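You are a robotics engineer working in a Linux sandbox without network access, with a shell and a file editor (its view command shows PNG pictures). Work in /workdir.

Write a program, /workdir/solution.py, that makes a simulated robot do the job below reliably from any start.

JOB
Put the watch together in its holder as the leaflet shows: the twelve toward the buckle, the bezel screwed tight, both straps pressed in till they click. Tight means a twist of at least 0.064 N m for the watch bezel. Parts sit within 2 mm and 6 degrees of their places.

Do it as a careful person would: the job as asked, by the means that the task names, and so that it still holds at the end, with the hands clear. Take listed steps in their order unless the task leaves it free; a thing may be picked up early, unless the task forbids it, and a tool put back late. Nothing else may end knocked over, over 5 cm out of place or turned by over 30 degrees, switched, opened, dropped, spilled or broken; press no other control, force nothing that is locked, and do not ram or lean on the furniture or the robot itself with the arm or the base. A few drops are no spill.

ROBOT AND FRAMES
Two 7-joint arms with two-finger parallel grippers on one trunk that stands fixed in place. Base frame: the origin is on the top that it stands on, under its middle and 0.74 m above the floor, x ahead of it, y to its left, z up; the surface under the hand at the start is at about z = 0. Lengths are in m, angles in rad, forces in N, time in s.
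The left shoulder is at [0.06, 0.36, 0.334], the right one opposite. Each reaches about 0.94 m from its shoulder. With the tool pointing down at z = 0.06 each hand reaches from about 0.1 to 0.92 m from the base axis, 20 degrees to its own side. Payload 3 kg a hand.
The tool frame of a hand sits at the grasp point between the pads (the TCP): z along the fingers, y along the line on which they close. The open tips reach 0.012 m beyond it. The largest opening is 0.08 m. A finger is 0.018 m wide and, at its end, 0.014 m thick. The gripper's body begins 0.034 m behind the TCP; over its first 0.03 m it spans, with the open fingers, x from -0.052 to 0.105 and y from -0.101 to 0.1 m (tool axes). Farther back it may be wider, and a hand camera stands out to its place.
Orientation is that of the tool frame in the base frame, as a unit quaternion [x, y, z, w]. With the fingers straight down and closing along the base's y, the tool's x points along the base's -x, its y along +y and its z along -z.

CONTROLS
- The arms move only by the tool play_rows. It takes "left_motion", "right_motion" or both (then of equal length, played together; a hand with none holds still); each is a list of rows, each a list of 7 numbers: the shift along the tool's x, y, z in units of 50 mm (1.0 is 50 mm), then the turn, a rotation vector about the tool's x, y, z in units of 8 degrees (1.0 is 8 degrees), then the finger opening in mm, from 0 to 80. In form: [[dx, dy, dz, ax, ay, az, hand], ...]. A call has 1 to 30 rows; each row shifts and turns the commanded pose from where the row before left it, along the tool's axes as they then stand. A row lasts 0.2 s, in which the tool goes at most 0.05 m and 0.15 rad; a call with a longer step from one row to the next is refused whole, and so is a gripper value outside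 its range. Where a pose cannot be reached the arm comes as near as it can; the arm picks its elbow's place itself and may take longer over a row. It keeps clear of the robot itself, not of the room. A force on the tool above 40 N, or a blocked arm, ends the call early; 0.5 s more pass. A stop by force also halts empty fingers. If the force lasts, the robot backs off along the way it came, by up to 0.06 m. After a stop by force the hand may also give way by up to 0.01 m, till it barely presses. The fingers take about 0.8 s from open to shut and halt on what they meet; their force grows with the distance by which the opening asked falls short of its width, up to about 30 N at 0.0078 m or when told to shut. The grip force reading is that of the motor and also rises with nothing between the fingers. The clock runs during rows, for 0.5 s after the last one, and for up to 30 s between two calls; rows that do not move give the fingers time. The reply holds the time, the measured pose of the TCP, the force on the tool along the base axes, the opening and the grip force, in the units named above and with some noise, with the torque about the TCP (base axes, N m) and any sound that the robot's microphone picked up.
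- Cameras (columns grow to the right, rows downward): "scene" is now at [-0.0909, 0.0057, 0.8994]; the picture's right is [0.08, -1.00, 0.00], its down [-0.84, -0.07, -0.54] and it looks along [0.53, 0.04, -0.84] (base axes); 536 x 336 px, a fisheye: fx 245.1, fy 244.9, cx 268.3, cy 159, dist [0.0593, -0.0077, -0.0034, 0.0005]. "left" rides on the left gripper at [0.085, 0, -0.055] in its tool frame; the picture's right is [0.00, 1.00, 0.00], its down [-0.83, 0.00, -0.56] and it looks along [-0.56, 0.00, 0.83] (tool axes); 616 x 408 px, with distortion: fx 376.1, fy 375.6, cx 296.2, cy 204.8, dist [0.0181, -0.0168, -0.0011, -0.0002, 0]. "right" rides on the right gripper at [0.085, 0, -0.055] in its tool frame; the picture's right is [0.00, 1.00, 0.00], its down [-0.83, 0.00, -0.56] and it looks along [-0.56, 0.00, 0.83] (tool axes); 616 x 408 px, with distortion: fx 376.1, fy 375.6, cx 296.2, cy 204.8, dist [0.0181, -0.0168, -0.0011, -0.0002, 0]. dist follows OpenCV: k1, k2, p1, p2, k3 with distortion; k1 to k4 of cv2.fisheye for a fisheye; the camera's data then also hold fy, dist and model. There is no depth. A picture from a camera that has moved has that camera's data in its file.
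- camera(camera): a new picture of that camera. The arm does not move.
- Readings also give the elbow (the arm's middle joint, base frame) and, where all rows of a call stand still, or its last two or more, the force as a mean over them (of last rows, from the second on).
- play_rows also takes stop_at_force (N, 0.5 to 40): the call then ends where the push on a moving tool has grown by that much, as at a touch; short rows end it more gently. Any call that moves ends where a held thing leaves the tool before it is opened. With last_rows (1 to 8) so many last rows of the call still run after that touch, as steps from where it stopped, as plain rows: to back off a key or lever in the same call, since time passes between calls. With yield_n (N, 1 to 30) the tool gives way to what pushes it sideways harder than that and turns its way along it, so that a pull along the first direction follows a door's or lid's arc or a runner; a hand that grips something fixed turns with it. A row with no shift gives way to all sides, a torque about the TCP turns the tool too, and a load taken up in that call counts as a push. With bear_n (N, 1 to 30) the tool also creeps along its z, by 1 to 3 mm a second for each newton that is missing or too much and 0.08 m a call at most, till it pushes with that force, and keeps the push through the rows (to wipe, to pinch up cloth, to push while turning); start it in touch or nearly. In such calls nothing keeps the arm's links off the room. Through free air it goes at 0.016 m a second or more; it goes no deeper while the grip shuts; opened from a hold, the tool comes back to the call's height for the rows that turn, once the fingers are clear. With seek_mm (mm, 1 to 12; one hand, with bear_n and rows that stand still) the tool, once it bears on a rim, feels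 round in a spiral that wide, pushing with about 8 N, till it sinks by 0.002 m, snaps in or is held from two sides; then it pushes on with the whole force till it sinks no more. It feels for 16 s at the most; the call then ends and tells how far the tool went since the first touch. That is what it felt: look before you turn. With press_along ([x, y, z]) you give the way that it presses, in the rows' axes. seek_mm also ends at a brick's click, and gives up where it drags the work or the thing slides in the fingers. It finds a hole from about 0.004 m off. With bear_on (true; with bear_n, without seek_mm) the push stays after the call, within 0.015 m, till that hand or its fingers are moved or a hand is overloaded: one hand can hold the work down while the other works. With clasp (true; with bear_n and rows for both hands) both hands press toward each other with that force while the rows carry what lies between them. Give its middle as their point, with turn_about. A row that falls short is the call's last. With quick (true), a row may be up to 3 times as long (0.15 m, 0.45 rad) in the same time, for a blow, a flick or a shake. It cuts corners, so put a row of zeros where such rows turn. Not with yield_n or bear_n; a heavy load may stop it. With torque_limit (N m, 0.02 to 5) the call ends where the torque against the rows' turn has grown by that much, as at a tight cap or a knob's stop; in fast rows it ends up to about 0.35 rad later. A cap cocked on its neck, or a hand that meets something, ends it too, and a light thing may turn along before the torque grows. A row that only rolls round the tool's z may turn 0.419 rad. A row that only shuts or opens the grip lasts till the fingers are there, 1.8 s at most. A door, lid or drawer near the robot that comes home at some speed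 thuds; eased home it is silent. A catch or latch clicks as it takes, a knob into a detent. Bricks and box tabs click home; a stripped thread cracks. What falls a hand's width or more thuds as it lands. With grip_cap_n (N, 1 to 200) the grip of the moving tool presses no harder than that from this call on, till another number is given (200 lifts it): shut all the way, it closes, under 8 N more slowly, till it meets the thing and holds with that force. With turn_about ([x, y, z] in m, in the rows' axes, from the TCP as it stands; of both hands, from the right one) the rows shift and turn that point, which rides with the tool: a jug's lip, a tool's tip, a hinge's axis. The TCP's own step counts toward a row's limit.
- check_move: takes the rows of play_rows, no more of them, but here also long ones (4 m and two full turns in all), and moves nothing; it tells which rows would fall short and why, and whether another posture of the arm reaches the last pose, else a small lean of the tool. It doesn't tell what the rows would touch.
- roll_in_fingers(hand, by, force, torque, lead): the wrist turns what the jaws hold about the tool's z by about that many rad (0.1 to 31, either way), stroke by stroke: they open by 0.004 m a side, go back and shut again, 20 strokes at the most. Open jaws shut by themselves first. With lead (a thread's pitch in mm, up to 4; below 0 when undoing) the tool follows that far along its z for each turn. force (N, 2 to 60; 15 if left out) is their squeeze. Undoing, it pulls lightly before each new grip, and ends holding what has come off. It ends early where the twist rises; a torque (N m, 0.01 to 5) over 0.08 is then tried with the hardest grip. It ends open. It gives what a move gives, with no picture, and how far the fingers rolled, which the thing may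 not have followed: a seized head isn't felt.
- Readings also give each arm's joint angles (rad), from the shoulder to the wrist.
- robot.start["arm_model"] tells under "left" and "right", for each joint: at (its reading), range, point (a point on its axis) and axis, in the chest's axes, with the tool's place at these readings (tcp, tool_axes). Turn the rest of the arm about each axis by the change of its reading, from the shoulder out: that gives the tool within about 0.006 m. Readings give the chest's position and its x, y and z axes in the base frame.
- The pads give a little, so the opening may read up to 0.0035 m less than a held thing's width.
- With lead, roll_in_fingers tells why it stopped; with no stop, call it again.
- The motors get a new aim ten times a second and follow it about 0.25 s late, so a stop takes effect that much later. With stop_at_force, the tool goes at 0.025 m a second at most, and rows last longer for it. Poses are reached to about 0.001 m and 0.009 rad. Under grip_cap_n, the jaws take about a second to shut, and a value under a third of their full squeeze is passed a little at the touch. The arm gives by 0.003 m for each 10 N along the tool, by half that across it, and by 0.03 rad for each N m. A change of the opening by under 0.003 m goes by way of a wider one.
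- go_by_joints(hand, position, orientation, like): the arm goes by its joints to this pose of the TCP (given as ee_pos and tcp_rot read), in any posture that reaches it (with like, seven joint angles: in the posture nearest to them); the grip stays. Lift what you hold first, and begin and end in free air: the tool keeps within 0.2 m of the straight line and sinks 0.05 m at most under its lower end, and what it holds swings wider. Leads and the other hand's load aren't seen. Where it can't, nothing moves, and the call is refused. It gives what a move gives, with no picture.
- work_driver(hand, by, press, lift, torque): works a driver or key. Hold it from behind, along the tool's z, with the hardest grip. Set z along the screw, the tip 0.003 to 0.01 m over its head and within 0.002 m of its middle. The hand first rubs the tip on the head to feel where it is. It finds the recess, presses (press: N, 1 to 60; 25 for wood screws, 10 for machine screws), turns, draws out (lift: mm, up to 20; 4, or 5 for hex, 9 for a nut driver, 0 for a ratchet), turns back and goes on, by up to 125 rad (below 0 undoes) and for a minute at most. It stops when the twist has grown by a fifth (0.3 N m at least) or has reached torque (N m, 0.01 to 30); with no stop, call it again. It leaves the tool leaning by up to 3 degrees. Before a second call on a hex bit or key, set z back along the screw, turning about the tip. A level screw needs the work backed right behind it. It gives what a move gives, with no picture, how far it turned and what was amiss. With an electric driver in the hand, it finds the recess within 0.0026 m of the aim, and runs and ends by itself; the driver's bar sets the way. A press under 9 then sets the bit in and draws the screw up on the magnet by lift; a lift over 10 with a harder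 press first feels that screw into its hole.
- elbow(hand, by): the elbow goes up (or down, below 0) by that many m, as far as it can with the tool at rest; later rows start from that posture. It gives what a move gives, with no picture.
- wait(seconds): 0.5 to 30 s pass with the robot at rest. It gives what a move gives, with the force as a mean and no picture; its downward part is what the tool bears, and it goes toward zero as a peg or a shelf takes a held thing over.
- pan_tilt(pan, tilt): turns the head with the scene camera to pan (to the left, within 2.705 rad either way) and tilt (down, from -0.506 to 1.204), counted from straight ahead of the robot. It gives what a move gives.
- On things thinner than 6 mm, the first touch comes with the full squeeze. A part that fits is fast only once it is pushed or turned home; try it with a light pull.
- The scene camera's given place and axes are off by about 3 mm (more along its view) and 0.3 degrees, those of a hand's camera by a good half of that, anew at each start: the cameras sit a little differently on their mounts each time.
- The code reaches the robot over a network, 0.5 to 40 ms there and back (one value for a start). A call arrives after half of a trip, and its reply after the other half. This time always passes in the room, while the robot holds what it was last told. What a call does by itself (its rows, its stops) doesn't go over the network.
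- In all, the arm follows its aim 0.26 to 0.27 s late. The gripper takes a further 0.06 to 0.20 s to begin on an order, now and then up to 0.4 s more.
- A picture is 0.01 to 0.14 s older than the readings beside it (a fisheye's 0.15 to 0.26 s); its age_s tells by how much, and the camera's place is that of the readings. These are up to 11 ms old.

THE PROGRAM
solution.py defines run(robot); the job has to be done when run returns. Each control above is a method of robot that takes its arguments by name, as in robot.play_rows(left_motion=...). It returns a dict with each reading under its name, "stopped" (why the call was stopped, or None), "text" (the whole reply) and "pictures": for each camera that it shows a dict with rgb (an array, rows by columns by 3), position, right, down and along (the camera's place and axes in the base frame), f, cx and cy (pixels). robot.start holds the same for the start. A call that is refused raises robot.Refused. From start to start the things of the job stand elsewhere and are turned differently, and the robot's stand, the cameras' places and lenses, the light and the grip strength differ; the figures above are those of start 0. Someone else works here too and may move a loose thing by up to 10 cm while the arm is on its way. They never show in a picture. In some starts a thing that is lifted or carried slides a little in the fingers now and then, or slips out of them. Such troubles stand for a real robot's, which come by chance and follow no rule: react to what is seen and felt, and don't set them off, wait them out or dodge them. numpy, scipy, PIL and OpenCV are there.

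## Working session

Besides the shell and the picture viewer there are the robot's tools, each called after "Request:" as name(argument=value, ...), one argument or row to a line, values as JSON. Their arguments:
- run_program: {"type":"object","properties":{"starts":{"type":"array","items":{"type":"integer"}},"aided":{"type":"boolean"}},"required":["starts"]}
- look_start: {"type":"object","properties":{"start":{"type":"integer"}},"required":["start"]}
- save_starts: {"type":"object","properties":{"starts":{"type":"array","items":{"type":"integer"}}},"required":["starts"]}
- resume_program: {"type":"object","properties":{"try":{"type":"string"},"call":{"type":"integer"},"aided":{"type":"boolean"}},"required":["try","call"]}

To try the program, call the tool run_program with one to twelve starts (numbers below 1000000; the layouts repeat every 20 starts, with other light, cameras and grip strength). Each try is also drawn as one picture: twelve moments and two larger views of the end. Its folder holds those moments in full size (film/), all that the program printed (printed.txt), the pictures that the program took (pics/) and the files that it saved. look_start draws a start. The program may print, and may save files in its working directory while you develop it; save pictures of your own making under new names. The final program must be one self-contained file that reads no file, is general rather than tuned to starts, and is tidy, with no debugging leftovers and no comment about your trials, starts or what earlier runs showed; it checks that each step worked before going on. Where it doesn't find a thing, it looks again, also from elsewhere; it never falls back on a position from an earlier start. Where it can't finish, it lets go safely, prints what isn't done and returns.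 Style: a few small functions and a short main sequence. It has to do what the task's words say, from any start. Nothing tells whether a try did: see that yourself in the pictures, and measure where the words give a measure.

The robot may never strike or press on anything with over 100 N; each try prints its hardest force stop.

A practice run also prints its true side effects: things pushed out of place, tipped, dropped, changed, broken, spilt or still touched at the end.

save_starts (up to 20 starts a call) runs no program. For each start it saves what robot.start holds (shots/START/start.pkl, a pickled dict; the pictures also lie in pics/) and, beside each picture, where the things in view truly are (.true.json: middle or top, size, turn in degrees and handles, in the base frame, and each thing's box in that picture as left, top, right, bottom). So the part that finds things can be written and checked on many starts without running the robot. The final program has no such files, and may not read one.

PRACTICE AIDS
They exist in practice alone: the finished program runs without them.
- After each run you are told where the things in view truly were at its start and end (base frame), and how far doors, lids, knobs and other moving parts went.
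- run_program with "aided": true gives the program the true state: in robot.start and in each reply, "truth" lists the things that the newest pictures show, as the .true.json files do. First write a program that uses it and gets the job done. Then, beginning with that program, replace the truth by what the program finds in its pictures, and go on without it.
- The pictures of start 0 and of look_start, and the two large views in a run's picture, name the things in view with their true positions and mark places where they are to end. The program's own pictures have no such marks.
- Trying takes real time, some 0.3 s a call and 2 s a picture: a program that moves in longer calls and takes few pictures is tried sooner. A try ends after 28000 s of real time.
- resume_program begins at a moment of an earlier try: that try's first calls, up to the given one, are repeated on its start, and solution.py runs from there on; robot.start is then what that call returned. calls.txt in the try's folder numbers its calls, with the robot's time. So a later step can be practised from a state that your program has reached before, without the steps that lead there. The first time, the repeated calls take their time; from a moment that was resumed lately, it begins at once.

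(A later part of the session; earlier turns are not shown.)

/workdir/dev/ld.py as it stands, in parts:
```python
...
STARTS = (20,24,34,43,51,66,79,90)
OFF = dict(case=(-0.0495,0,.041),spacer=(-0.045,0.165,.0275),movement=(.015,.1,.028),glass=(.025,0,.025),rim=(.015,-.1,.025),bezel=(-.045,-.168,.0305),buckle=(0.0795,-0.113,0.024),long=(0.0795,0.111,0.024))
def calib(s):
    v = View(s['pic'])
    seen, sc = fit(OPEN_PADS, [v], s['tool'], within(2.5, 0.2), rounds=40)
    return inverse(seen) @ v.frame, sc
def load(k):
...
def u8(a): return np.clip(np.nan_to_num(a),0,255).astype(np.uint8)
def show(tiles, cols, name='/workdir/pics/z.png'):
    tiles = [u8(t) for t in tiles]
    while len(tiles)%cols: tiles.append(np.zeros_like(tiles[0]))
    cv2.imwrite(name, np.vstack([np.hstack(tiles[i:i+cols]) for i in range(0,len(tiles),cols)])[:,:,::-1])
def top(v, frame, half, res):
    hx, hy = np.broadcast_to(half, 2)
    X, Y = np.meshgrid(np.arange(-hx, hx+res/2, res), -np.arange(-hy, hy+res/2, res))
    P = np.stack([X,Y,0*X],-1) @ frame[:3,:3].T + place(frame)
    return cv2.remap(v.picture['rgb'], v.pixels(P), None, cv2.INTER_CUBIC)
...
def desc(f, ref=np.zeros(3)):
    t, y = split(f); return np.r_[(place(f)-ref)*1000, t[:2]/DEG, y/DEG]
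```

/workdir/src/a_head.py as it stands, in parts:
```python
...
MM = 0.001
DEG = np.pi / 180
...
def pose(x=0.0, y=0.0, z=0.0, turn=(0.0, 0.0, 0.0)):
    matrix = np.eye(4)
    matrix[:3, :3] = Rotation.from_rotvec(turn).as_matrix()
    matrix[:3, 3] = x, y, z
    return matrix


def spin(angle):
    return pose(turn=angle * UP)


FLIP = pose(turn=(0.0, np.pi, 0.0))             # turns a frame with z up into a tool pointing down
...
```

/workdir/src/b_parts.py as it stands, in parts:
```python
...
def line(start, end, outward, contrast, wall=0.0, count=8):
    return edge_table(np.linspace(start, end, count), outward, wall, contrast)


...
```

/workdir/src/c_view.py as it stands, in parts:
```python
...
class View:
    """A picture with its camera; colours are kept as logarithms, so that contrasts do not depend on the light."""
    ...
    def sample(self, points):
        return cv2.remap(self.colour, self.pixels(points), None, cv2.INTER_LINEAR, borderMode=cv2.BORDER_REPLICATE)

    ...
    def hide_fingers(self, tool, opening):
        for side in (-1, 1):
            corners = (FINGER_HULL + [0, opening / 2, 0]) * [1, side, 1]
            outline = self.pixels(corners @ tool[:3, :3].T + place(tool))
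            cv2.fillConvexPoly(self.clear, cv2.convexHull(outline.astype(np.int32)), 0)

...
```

View /workdir/pics/z.png

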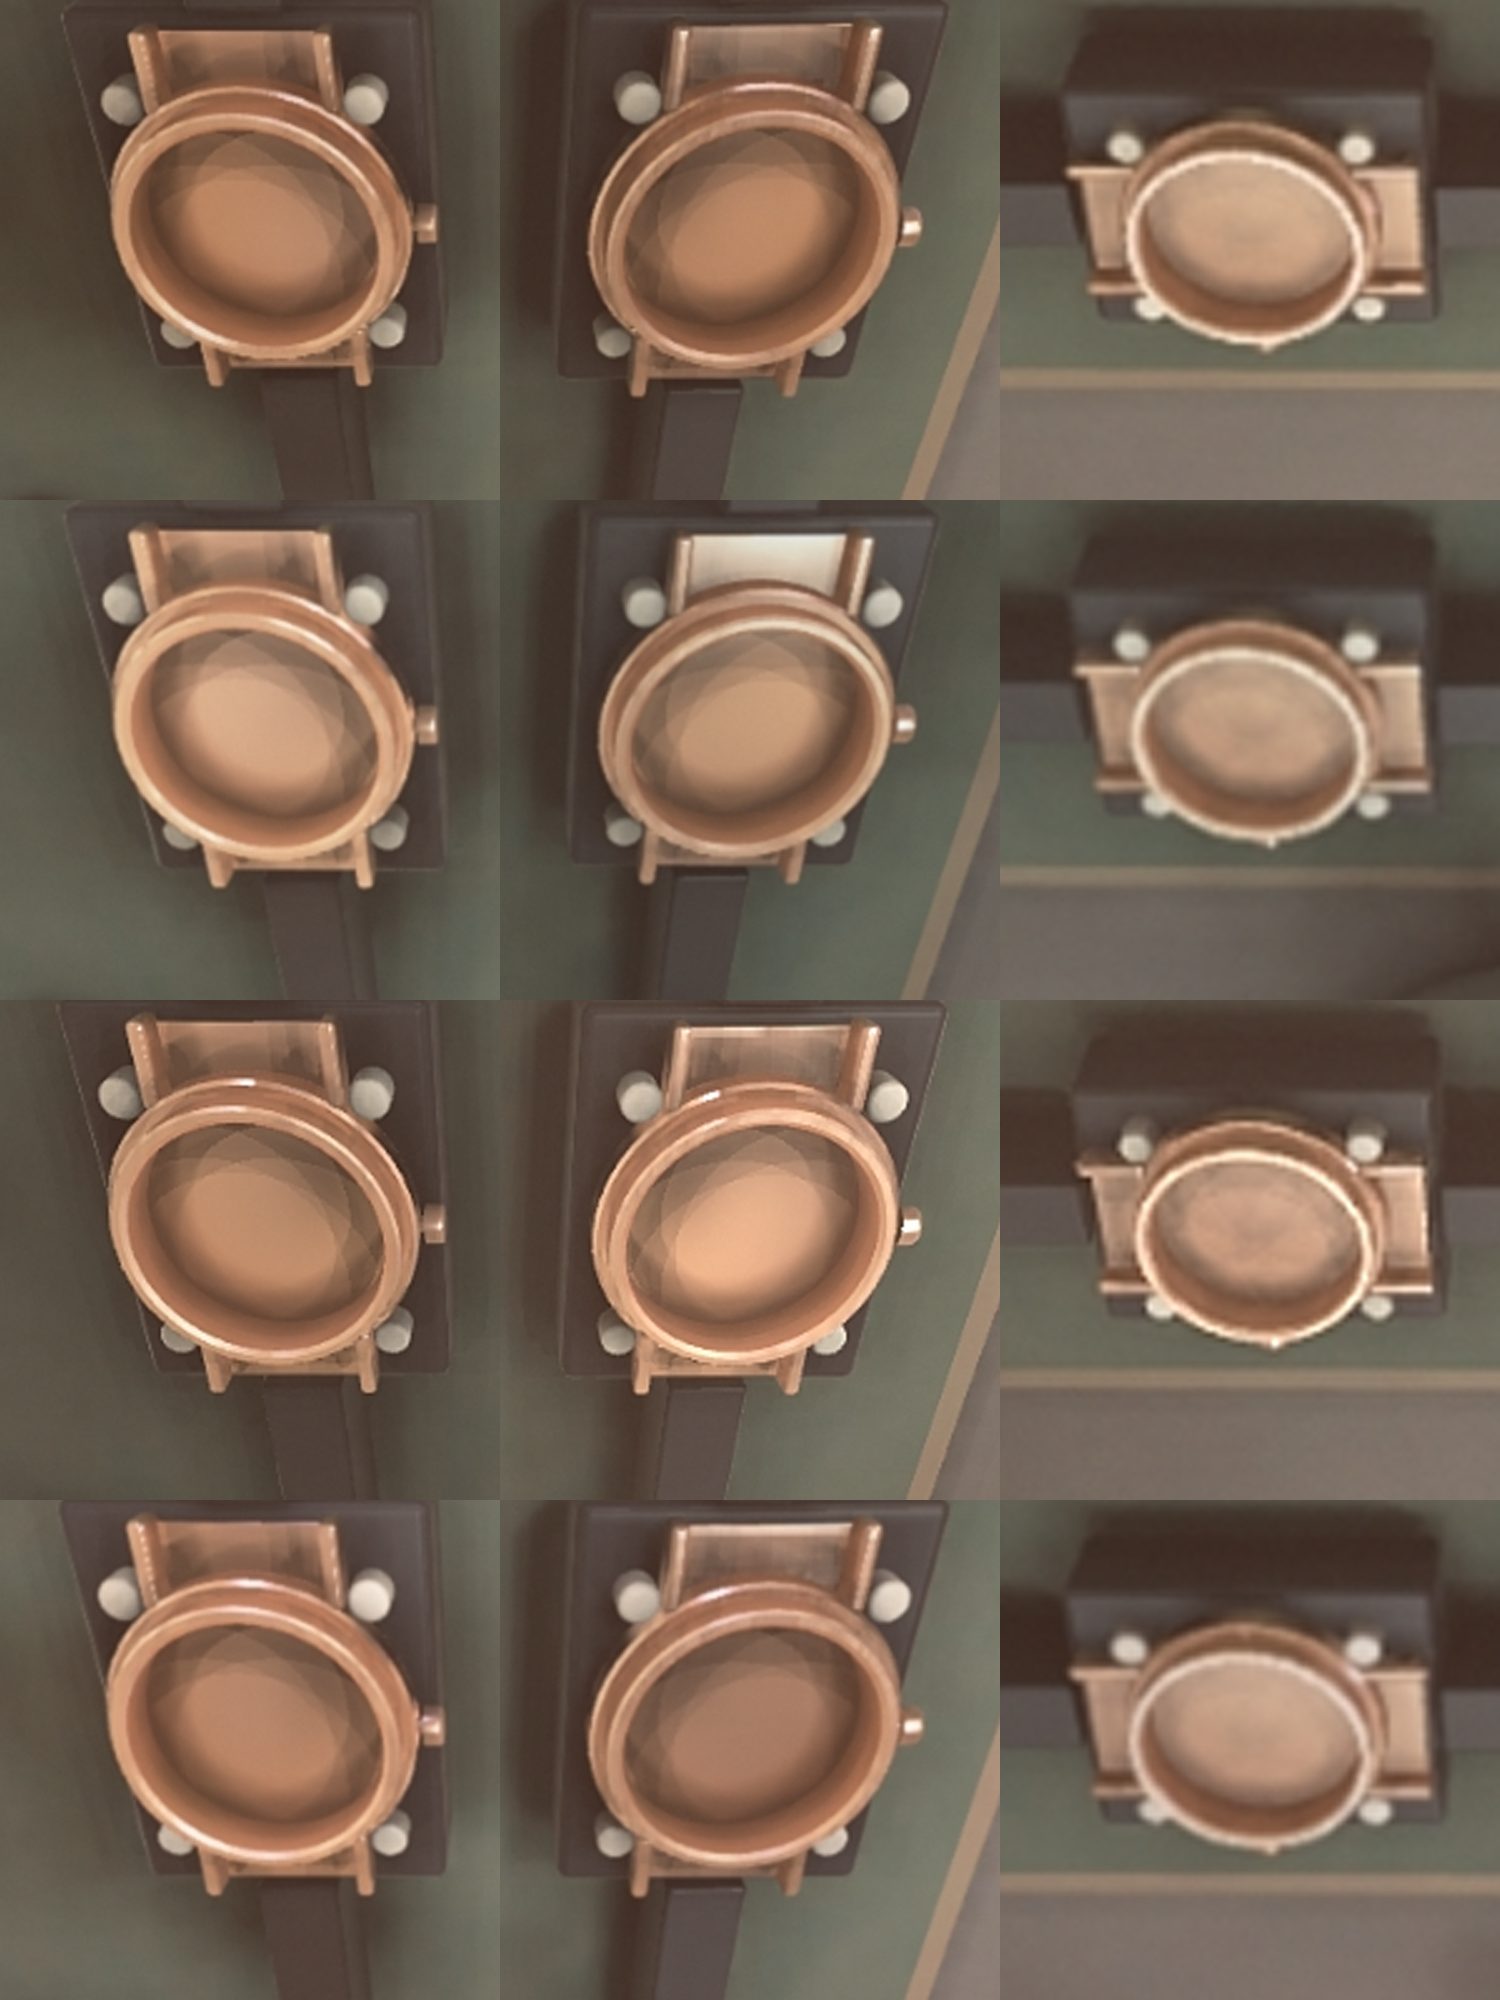

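```bash
cd /workdir/dev && sed -i 's/case=(-0.0495,0,.041)/case=(-0.05,0,.041)/; s/buckle=(0.0795,/buckle=(0.079,/; s/long=(0.0795,/long=(0.079,/' ld.py && cat > t8.py <<'E'
from ld import *
for f in ('010_start8/asm','013_start8/strap','015_start8/strap','016_start8/strap','017_start8/drop','018_start8/drop','019_start8/drop'):
    S=pickle.load(open(f'/workdir/runs/{f}.pkl','rb'))
    print(f)
    for i,s in enumerate(S):
        t=pose(*s['pos'],turn=Rotation.from_quat(s['quat']).as_rotvec())
        print('  ',i,s['tag'],desc(t@FLIP).round(0),round(s['opening']*1000,1), end=';')
    print()
E
python t8.py; cat lib1.py | head -80
```

```text
010_start8/asm
   0 spacer above [237. 100.  70.   0.   0.  90.] 36.0;   1 spacer done [237. 149.  80.   0.   0.  90.] 43.8;   2 watch movement above [237. 101.  70.   0.   0.  90.] 36.0;   3 watch movement done [237. 150.  79.   0.   0.  90.] 44.0;   4 rim above [238. 101.  70.   0.   0.  90.] 36.0;   5 rim done [236. 151.  78.   0.   0.  90.] 44.1;   6 glass above [236. 100.  71.   0.   0.  90.] 35.5;   7 glass done [238. 150.  80.   0.   0.  90.] 43.6;   8 bezel above [236. 101.  69.   0.   0.  90.] 46.9;   9 bezel low [238. 100.  57.   0.   0.  90.] 46.9;   10 bezel on [238. 101.  53.   0.   0.  90.] 46.9;   11 bezel rolled [238. 100.  52.   1.   0.  38.] 70.8;   12 bezel rolled [238.  99.  51.   0.   1. -14.] 70.5;   13 bezel rolled [238.  99.  51.   0.   1.  -6.] 70.9;   14 bezel rolled [239.  99.  51.   1.   1. -59.] 69.6;   15 bezel done [238. 149.  81.  -0.  -0.  90.] 61.7;   16 strap [367.  36.  90.  -0.  -0.  90.] 61.7;   17 strap [398. -14.  91.   0.  -0.   0.] 61.7;   18 strap [366. 262.  92.   0.  -0.  90.] 61.7;   19 strap [396. 210.  90.   0.  -0.   0.] 61.7;
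013_start8/strap
   0 strap near [366.  10.  50.   0.   0.  90.] 44.6;   1 strap gripped [367.  10.  32.   0.  -0.  90.] 19.9;   2 strap lifted [367.  10.  69.   0.   0.  90.] 19.9;   3 strap above [238.  53.  58.   0.  -0.  90.] 19.9;   4 strap touch [238.  53.  42.  -0.  -0.  90.] 19.9;   5 strap bear [239.  53.  42.   0.  -0.  90.] 19.9;   6 strap bear [239.  54.  42.   0.  -0.  90.] 19.9;   7 strap bear [239.  54.  42.   0.  -0.  90.] 19.9;   8 strap bear [239.  54.  42.   0.  -0.  90.] 19.9;
015_start8/strap
   0 strap near [360.   5.  50.  -0. -12.  90.] 40.0;   1 strap gripped [365.   6.  30.  -0. -12.  90.] 19.6;   2 strap lifted [364.   6.  64.  -0. -12.  90.] 19.6;   3 strap above [236.  48.  56.  -0. -12.  90.] 19.6;   4 strap touch [235.  48.  44.   0. -12.  90.] 19.6;   5 done [230.  48.  73.   0. -12.  90.] 33.7;   6 strap near [362. 183.  50.   0. -12.  90.] 33.7;   7 strap gripped [365. 184.  30.   0. -12.  90.] 20.0;   8 strap lifted [366. 182.  65.   0. -12.  90.] 20.0;   9 strap above [237. 151.  56.   0. -12.  90.] 20.0;   10 strap touch [238. 151.  44.  -0. -12.  90.] 20.0;   11 done [230. 151.  73.   0. -12.  90.] 33.9;
016_start8/strap
   0 strap above [238.  47.  55.  -0. -12.  90.] 19.7;   1 strap touch [238.  46.  40.   0. -12.  90.] 19.7;   2 strap seek [238.  47.  40.   0. -12.  90.] 19.7;   3 done [233.  46.  68.   0. -12.  90.] 33.8;   4 strap gripped [366. 184.  30.   0. -12.  90.] 20.0;   5 strap lifted [365. 183.  63.   0. -12.  90.] 20.0;   6 strap above [235. 149.  55.   0. -12.  90.] 20.0;   7 strap touch [235. 150.  43.   0. -12.  90.] 20.0;   8 strap seek [238. 150.  40.   0. -13.  90.] 19.3;   9 done [231. 150.  68.   0. -13.  90.] 34.6;
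017_start8/drop
   0 spacer low [238. 102.  56.   0.   0.  90.] 35.8;   1 spacer released [238. 101.  55.   0.   0.  90.] 44.0;   2 spacer top [240. 160.  75.   0.   0.  90.] 44.0;   3 watch movement low [238.  98.  56.  -0.   0.  90.] 36.1;   4 watch movement released [238.  98.  56.  -0.   0.  90.] 43.8;   5 watch movement top [239. 160.  74.  -0.   0.  90.] 43.8;   6 rim low [240. 100.  56.  -0.   0.  90.] 35.9;   7 rim released [240. 100.  56.  -0.   0.  90.] 43.9;   8 rim top [239. 162.  75.  -0.   0.  90.] 43.9;   9 glass low [238. 102.  56.  -0.   0.  90.] 36.0;   10 glass released [238. 102.  56.  -0.   0.  90.] 44.2;   11 glass top [240. 160.  73.  -0.   0.  90.] 44.2;
018_start8/drop
   0 spacer low [238. 103.  56.   0.   0.  90.] 36.0;   1 spacer released [238. 103.  56.   0.   0.  90.] 43.8;   2 spacer top [240. 158.  75.   0.   0.  90.] 43.8;   3 watch movement low [238.  97.  56.  -0.   0.  90.] 36.1;   4 watch movement released [238.  97.  56.  -0.   0.  90.] 43.7;   5 watch movement top [238. 160.  75.  -0.   0.  90.] 43.7;   6 rim low [240. 100.  56.  -0.   0.  90.] 0.0;   7 rim released [240. 100.  55.  -0.   0.  90.] 44.6;   8 rim top [236. 159.  72.  -0.   0.  90.] 44.6;   9 rim squeezed [238. 100.  54.  -0.   0.  90.] 35.7;   10 rim squeezed [238. 100.  54.  -0.   0.  90.] 32.3;   11 rim top [239. 161.  77.  -0.   0.  90.] 45.9;   12 glass low [238. 103.  56.  -0.   0.  90.] 35.3;   13 glass released [239. 103.  56.  -0.   0.  90.] 43.6;   14 glass top [238. 162.  73.  -0.   0.  90.] 43.6;
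019_start8/drop
   0 now [302.  -0.  44.  -0.   0.  90.] 25.9;   1 top [302.  50. 102.  -0.   0.  90.] 59.8;   2 side [332.   1.  70.   0.  -0.   0.] 59.8;   3 side [303.   0.  61.   0.  -0.   0.] 59.8;
import numpy as np, pickle, json
from scipy.spatial.transform import Rotation as Rot
np.set_printoptions(suppress=True, linewidth=200)

def down(yaw=0.0, pitch=0.0, roll=0.0):
    return Rot.from_euler('z', yaw, degrees=True) * Rot.from_quat([0,1,0,0]) * Rot.from_euler('y', pitch, degrees=True) * Rot.from_euler('x', roll, degrees=True)

SHOTS = []
class Arm:
    def __init__(s, robot, side):
        s.r, s.side = robot, side
        s.last = robot.start
        s.grip = 80
        if side+'_ee_pos' not in s.last: s.last = robot.wait(seconds=0.5)
        s.cp, s.cR = s.pos(), s.rot()
    def get(s, k): return s.last[s.side+'_'+k]
    def pos(s): return np.array(s.get('ee_pos'))
    def rot(s): return Rot.from_quat(s.get('tcp_rot'))
    def sync(s): s.cp, s.cR = s.pos(), s.rot()
    def rows(s, p, R, step=0.04, astep=0.13):
        p0, R0 = s.cp, s.cR
        rv = (R0.inv()*R).as_rotvec()
        n = max(1, int(np.ceil(max(np.linalg.norm(p-p0)/step, np.linalg.norm(rv)/astep))))
        out = []
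        for i in range(n):
            Ri = R0*Rot.from_rotvec(rv*i/n)
            out.append([*(Ri.inv().apply((p-p0)/n)/0.05), *(np.degrees(rv/n)/8), s.grip])
        s.cp, s.cR = p, R
        return [[float(v) for v in r] for r in out]
    def still(s, n): return [[0,0,0,0,0,0,s.grip]]*n
    def play(s, rows, **kw):
        for i in range(0, len(rows), 30):
            s.last = s.r.play_rows(**{s.side+'_motion': rows[i:i+30]}, **kw)
            if s.last['stopped']: print('STOP', s.last['stopped']); s.sync(); break
        if np.linalg.norm(s.pos()-s.cp) > 0.003: s.cp = s.pos()
        if (s.rot()*s.cR.inv()).magnitude() > 0.02: s.cR = s.rot()
        return s.last
    def go(s, p, R=None, step=0.04, astep=0.13, quiet=False, **kw):
        p = np.array(p, float)
        R = s.cR if R is None else R
        s.play(s.rows(p, R, step, astep)+s.still(1), **kw)
        if not quiet: print(s.side, 'go', np.round(p,4), 'err mm', np.round((s.pos()-p)*1000,1), 'deg', np.round(np.degrees((s.rot()*R.inv()).as_rotvec()),2), 'F', s.get('force'), 'q', s.get('joint angles'))
        return s.last
    def settle(s, p, tol=(0.3,0.3,0.3), tries=40):
        p = np.array(p, float); tol = np.array(tol)/1000
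        for k in range(tries):
            e = p-s.pos()
            if np.all(np.abs(e) <= tol): break
            d = np.where(np.abs(e) > tol, np.clip(np.abs(e)*0.7, 0.0003, None)*np.sign(e), 0)
            s.play(s.rows(s.cp+d, s.cR)+s.still(1))
        print('settled in', k, np.round((s.pos()-p)*1000,2))
    def hand(s, w, n=1, **kw):
        s.grip = w
        s.play(s.still(n), **kw)
        print('hand', w, s.get('opening'), s.get('finger_force'), s.get('force'))
    def look(s, tag=''):
        s.shot = s.r.camera(camera=s.side)
        pic = s.shot['pictures'][s.side]
        SHOTS.append(dict(pic=pic, side=s.side, tag=tag, pos=s.pos(), quat=s.get('tcp_rot'), opening=s.get('opening'), truth=s.shot.get('truth')))
        return pic
def save(name):
    pickle.dump(SHOTS, open(name, 'wb'))

def truth(A, *keys):
    t = A.shot['truth']
    print('   TRUTH', [(x['name'], x['centre'], x.get('yaw'), x.get('tilt'), x.get('foot_top_z')) for x in t if any(k in x['name'] for k in keys)])
def joints_to(A, p, yaw):
    sg = 1 if A.side == 'right' else -1
    az = np.arctan2(p[1]+sg*0.36, p[0]-0.06)
    like = [sg*az, 0.2, 0, 2.4, 0, 0.6, sg*(az-np.radians(yaw))]
    A.last = A.r.go_by_joints(hand=A.side, position=[float(v) for v in p], orientation=[float(v) for v in down(yaw).as_quat()], like=[float(v) for v in like])
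    A.sync(); print('joints', A.last['stopped'], A.pos(), A.get('joint angles'))
def tail(A): print('   TEXT', A.last['text'].split('head pan, tilt')[1].split('\n',1)[1:], [k for k in A.last if not k.startswith(('left_','right_'))])
def st(A, tag):
    print(tag, A.pos(), 'F', A.get('force'), A.last.get(A.side+'_mean force'), 'T', A.get('ft_torque'), 'open', A.get('opening'), A.get('finger_force'), (A.last['stopped'] or '')[:70], 'HEARD', A.last.get('heard'))
```

```bash
cd /workdir/dev && cat >> ld.py <<'E'
_M8 = None
def old(f):
    global _M8
    if _M8 is None:
        s = pickle.load(open('/workdir/shots/8/start.pkl','rb'))
        _M8 = calib(dict(pic=s['pictures']['right'], tool=pose(*s['right_ee_pos'],turn=Rotation.from_quat(s['right_tcp_rot']).as_rotvec())))[0]
    S = pickle.load(open(f'/workdir/runs/{f}.pkl','rb'))
    for s in S:
        s['tool'] = pose(*s['pos'],turn=Rotation.from_quat(s['quat']).as_rotvec())
        s['view'] = View(s['pic']); s['view'].frame = s['tool'] @ _M8; s['view'].hide_fingers(s['tool'], s['opening'])
    return S
E
cat > t8.py <<'E'
from ld import *
A=old('010_start8/asm'); Bq=old('016_start8/strap')
show([A[i]['pic']['rgb'] for i in (0,2,4,6,8,1,3,5,7,15)]+[Bq[i]['pic']['rgb'] for i in (0,3,5,6,9)],3)
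E
python t8.py
```

```text
(no output)
```

View /workdir/pics/z.png

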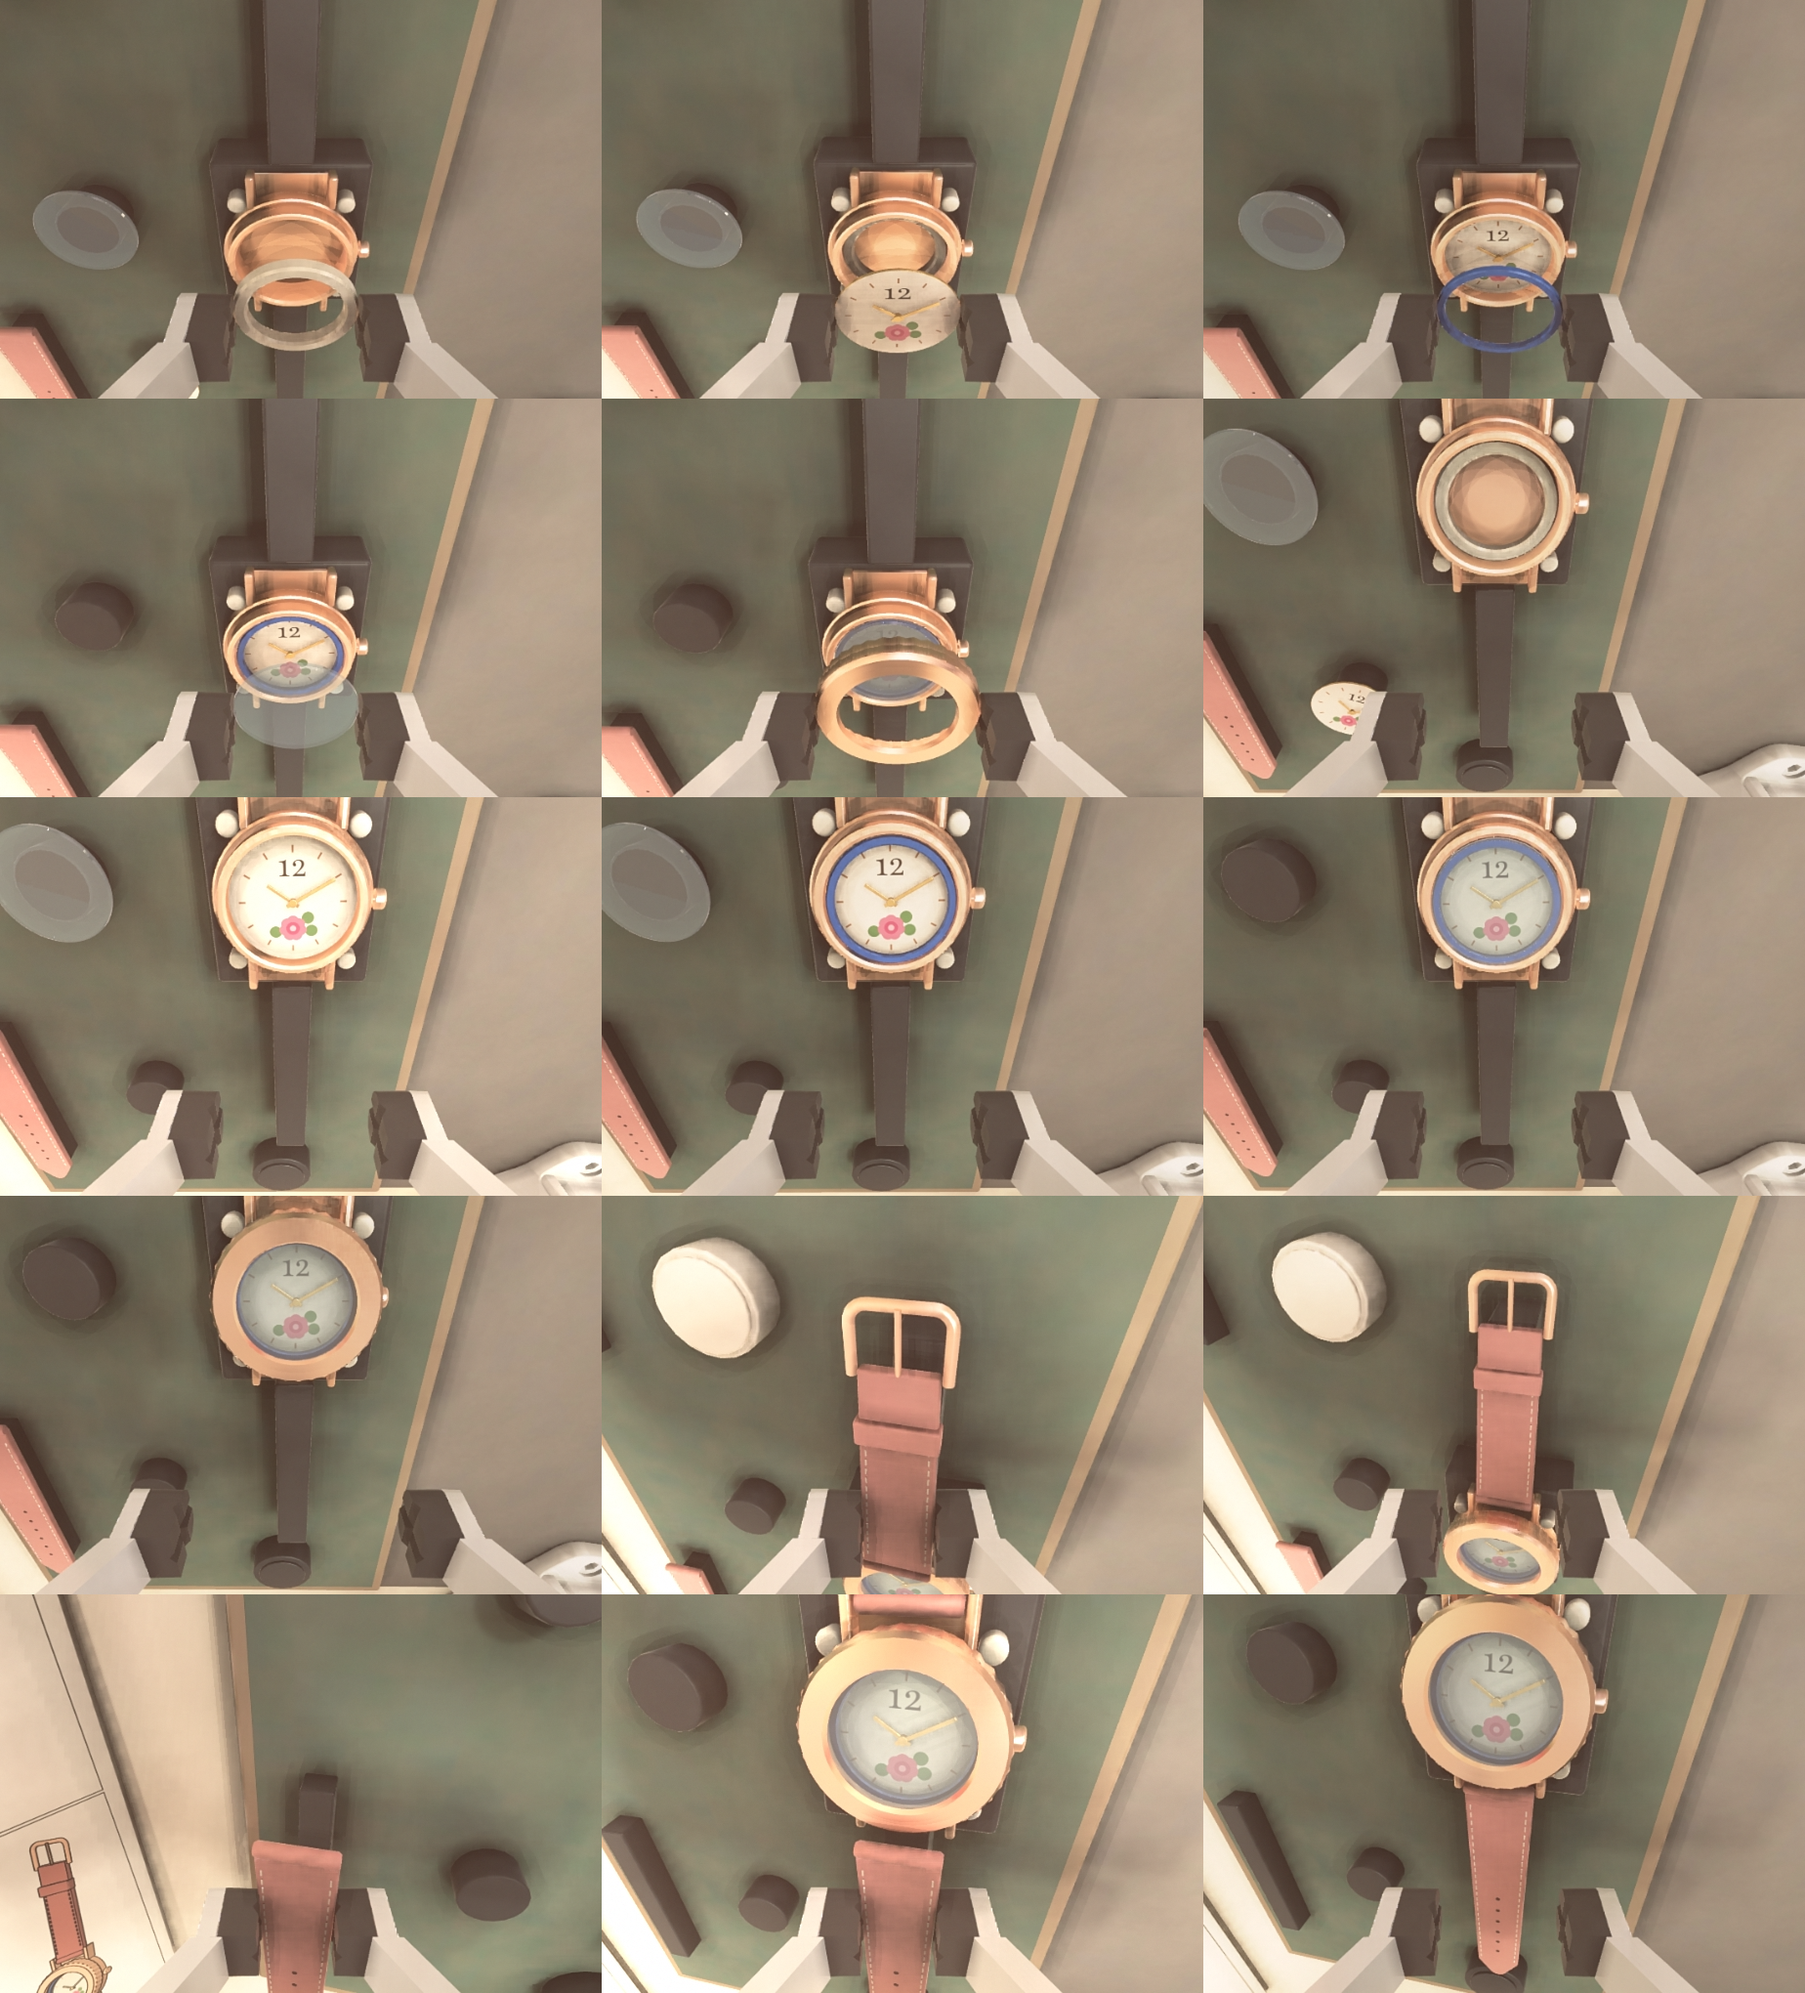

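```bash
cd /workdir/dev && cat > t8.py <<'E'
from ld import *
# radial colour profiles (log rgb) on the top plane
D={k:load(k) for k in STARTS}
a=np.linspace(0,2*np.pi,72,endpoint=False)
for tag,ri,ro in (('glass',16.3,20),('spacer',16,20),('spacer',16,12),('movement',16.5,20),('rim',16.8,20),('rim',16.8,13),('bezel',20,26),('bezel',19,14)):
    print(tag,ri,ro)
    for t in (tag,'survey'):
      out=[]
      for k in STARTS:
        S,B=D[k]
        for s in [s for s in S if s['tag']==t]:
            c=B+OFF[tag]; v=s['view']
            P=lambda r:(c+r*MM*np.c_[np.cos(a),np.sin(a),0*a])[None]
            out.append(np.median((v.sample(P(ri))-v.sample(P(ro)))[0],axis=0))
      out=np.array(out); print('  ',t.ljust(9),'med',np.median(out,0),'min',out.min(0),'max',out.max(0), 'B-R',np.percentile(out[:,2]-out[:,0],[0,10,50,90,100]),'B-G',np.percentile(out[:,2]-out[:,1],[0,10,50,90,100]))
T=[]
for tag in ('movement','bezel','rim','spacer'):
  for k in (20,24,51):
    S,B=D[k]
    s=[s for s in S if s['tag']==tag][0]
    im=u8(top(s['view'],pose(*(B+OFF[tag]))@spin(-(115 if tag=='movement' else 90)*DEG),0.025,0.000125)).copy()
    for q in range(0,401,40): cv2.line(im,(q,195),(q,205),(255,0,0)); cv2.line(im,(195,q),(205,q),(255,0,0))
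    T.append(im)
show(T,3)
E
python t8.py
```

```text
glass 16.3 20
   glass     med [0.15 0.17 0.24] min [0.09 0.09 0.15] max [0.18 0.23 0.32] B-R [0.05 0.06 0.09 0.14 0.14] B-G [0.06 0.06 0.08 0.09 0.09]
   survey    med [0.36 0.35 0.42] min [0.04 0.05 0.1 ] max [0.8  0.82 0.93] B-R [0.01 0.04 0.07 0.12 0.14] B-G [0.04 0.05 0.06 0.1  0.12]
spacer 16 20
   spacer    med [0.77 0.79 0.84] min [0.67 0.68 0.7 ] max [0.85 0.93 0.97] B-R [0.02 0.03 0.06 0.11 0.11] B-G [0.02 0.02 0.04 0.05 0.06]
   survey    med [0.66 0.67 0.72] min [0.13 0.13 0.15] max [0.77 0.78 0.85] B-R [-0.    0.02  0.05  0.08  0.08] B-G [0.02 0.03 0.05 0.07 0.07]
spacer 16 12
   spacer    med [0.87 0.99 0.99] min [0.78 0.9  0.91] max [0.92 1.05 1.05] B-R [0.1  0.1  0.12 0.15 0.16] B-G [-0.01 -0.01  0.    0.02  0.02]
   survey    med [0.81 0.9  0.91] min [0.19 0.23 0.2 ] max [0.91 1.   1.03] B-R [0.01 0.07 0.1  0.13 0.14] B-G [-0.02 -0.01  0.02  0.03  0.04]
movement 16.5 20
   movement  med [0.84 0.84 0.88] min [0.77 0.78 0.83] max [0.88 0.89 0.95] B-R [0.01 0.03 0.05 0.09 0.1 ] B-G [0.02 0.03 0.04 0.06 0.06]
   survey    med [0.81 0.81 0.87] min [0.65 0.67 0.74] max [0.84 0.85 0.94] B-R [0.05 0.05 0.08 0.11 0.13] B-G [0.05 0.06 0.07 0.09 0.1 ]
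rim 16.8 20
   rim       med [0.01 0.18 0.61] min [-0.12  0.02  0.5 ] max [0.09 0.27 0.75] B-R [0.54 0.54 0.59 0.65 0.67] B-G [0.4  0.41 0.44 0.48 0.49]
   survey    med [0.26 0.33 0.55] min [0.11 0.15 0.3 ] max [0.38 0.43 0.68] B-R [0.18 0.24 0.29 0.36 0.38] B-G [0.15 0.19 0.24 0.27 0.28]
rim 16.8 13
   rim       med [-0.73 -0.57 -0.15] min [-0.81 -0.61 -0.17] max [-0.65 -0.53 -0.13] B-R [0.52 0.54 0.58 0.61 0.66] B-G [0.4  0.4  0.42 0.44 0.46]
   survey    med [-0.52 -0.44 -0.2 ] min [-0.57 -0.47 -0.25] max [-0.4  -0.36 -0.16] B-R [0.2  0.26 0.3  0.34 0.38] B-G [0.14 0.19 0.22 0.25 0.28]
bezel 20 26
   bezel     med [0.7  0.55 0.48] min [0.55 0.32 0.26] max [0.84 0.74 0.73] B-R [-0.31 -0.3  -0.22 -0.09 -0.02] B-G [-0.12 -0.11 -0.06 -0.01  0.02]
   survey    med [0.58 0.67 0.77] min [0.24 0.19 0.26] max [0.74 0.78 0.9 ] B-R [-0.1  -0.03  0.1   0.23  0.33] B-G [0.01 0.02 0.09 0.12 0.16]
bezel 19 14
   bezel     med [0.94 0.95 0.88] min [0.82 0.82 0.75] max [1.05 1.09 1.13] B-R [-0.14 -0.12 -0.09  0.12  0.13] B-G [-0.11 -0.1  -0.08  0.04  0.05]
   survey    med [0.82 0.97 1.06] min [0.38 0.38 0.42] max [0.97 1.14 1.27] B-R [-0.08  0.    0.18  0.33  0.41] B-G [-0.06 -0.01  0.04  0.12  0.18]
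```

View /workdir/pics/z.png

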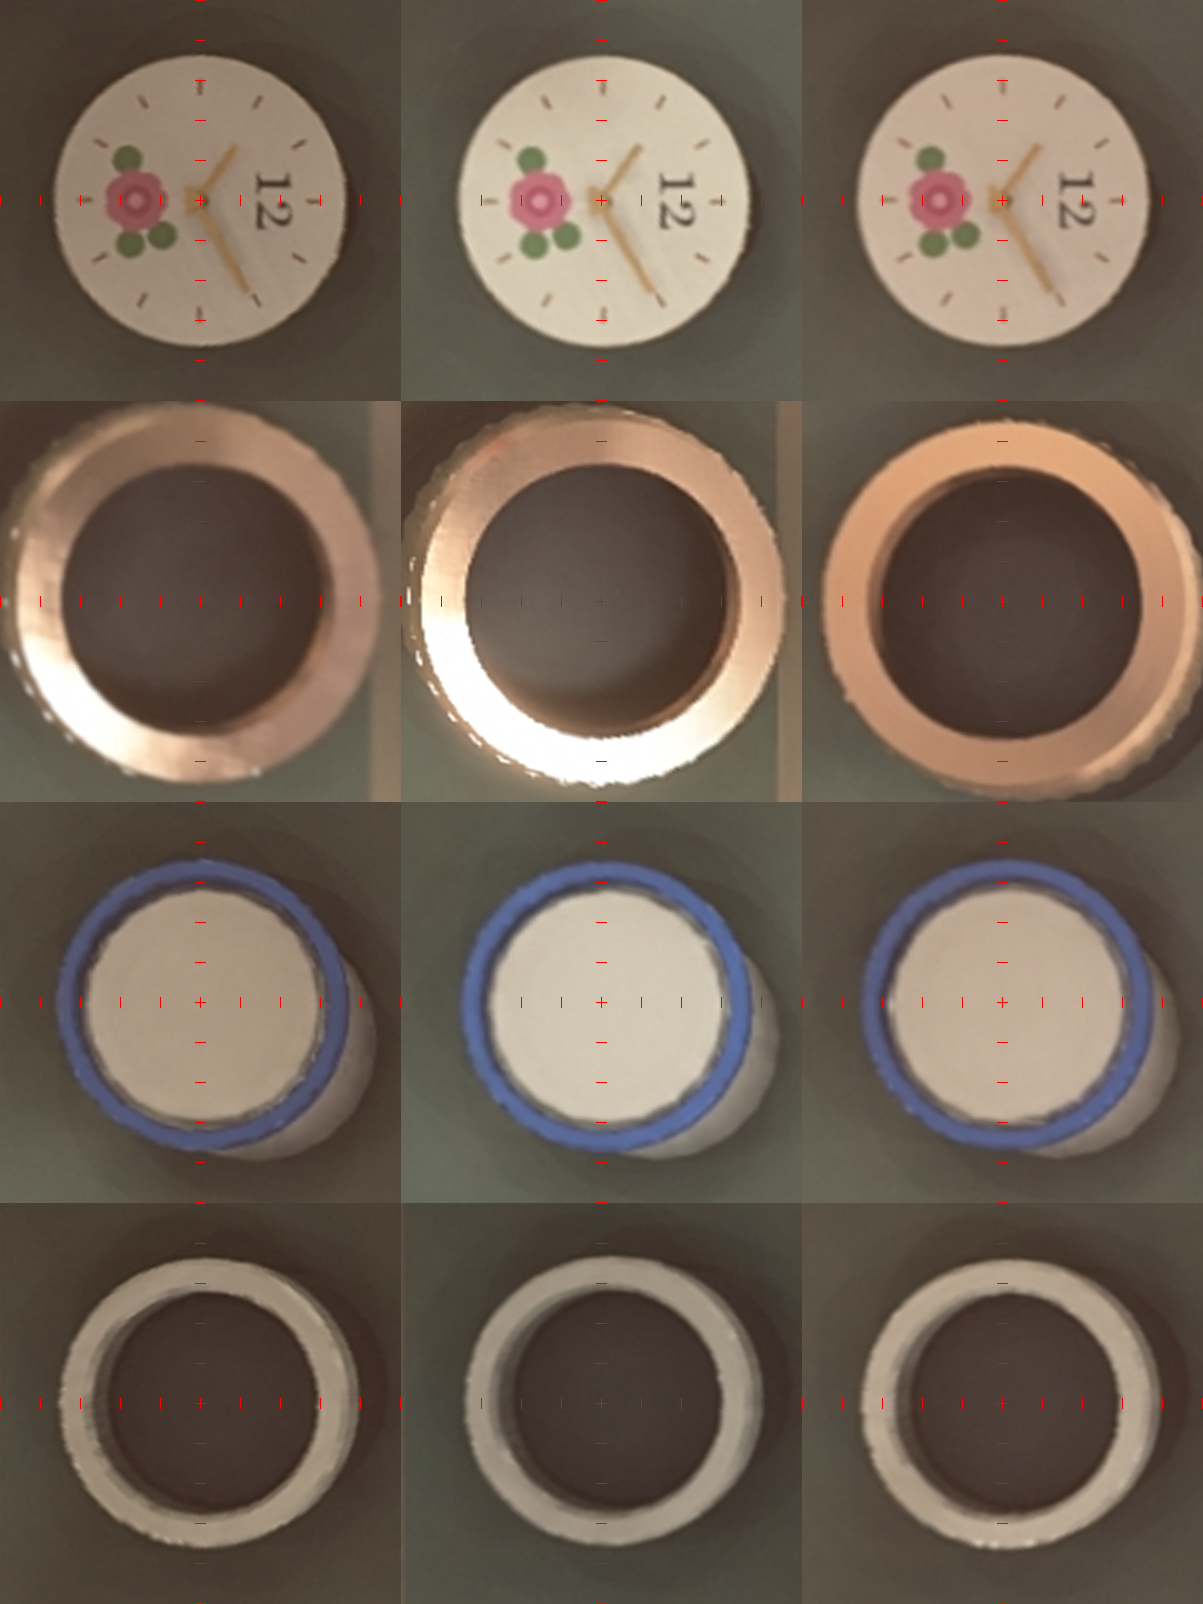

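```bash
cd /workdir/dev && cat > t8.py <<'E'
from ld import *
T=[]
def grid(im,res,x0,y0):
    im=u8(im).copy()
    for mm in range(-200,200,5):
        q=int(round(x0+mm/res)); cv2.line(im,(q,0),(q,14 if mm%10==0 else 7),(255,0,0) if mm else (0,0,255))
        q=int(round(y0+mm/res)); cv2.line(im,(0,q),(14 if mm%10==0 else 7,q),(255,0,0) if mm else (0,0,255))
    return im
S,B=load(24)
for tag,y,yaw in (('buckle',-0.068,-90),('long',0.0575,90)):
    for s in [s for s in S if s['tag']==tag]:
        f=pose(*(B+[0.079,y,0.024]))@spin(yaw*DEG)@pose(0.055)
        T.append(grid(top(s['view'],f,(0.06,0.016),0.0001)*1.3,0.1,50,160))
for s in [s for s in S if s['tag']=='case']:
    f=pose(*(B+[-0.05,0,0.035]))@spin(-90*DEG)
    T.append(grid(top(s['view'],f,(0.06,0.03),0.0001),0.1,600,300))
cv2.imwrite('/workdir/pics/z.png',np.vstack(T)[:,:,::-1])
E
python t8.py
```

```text
(no output)
```

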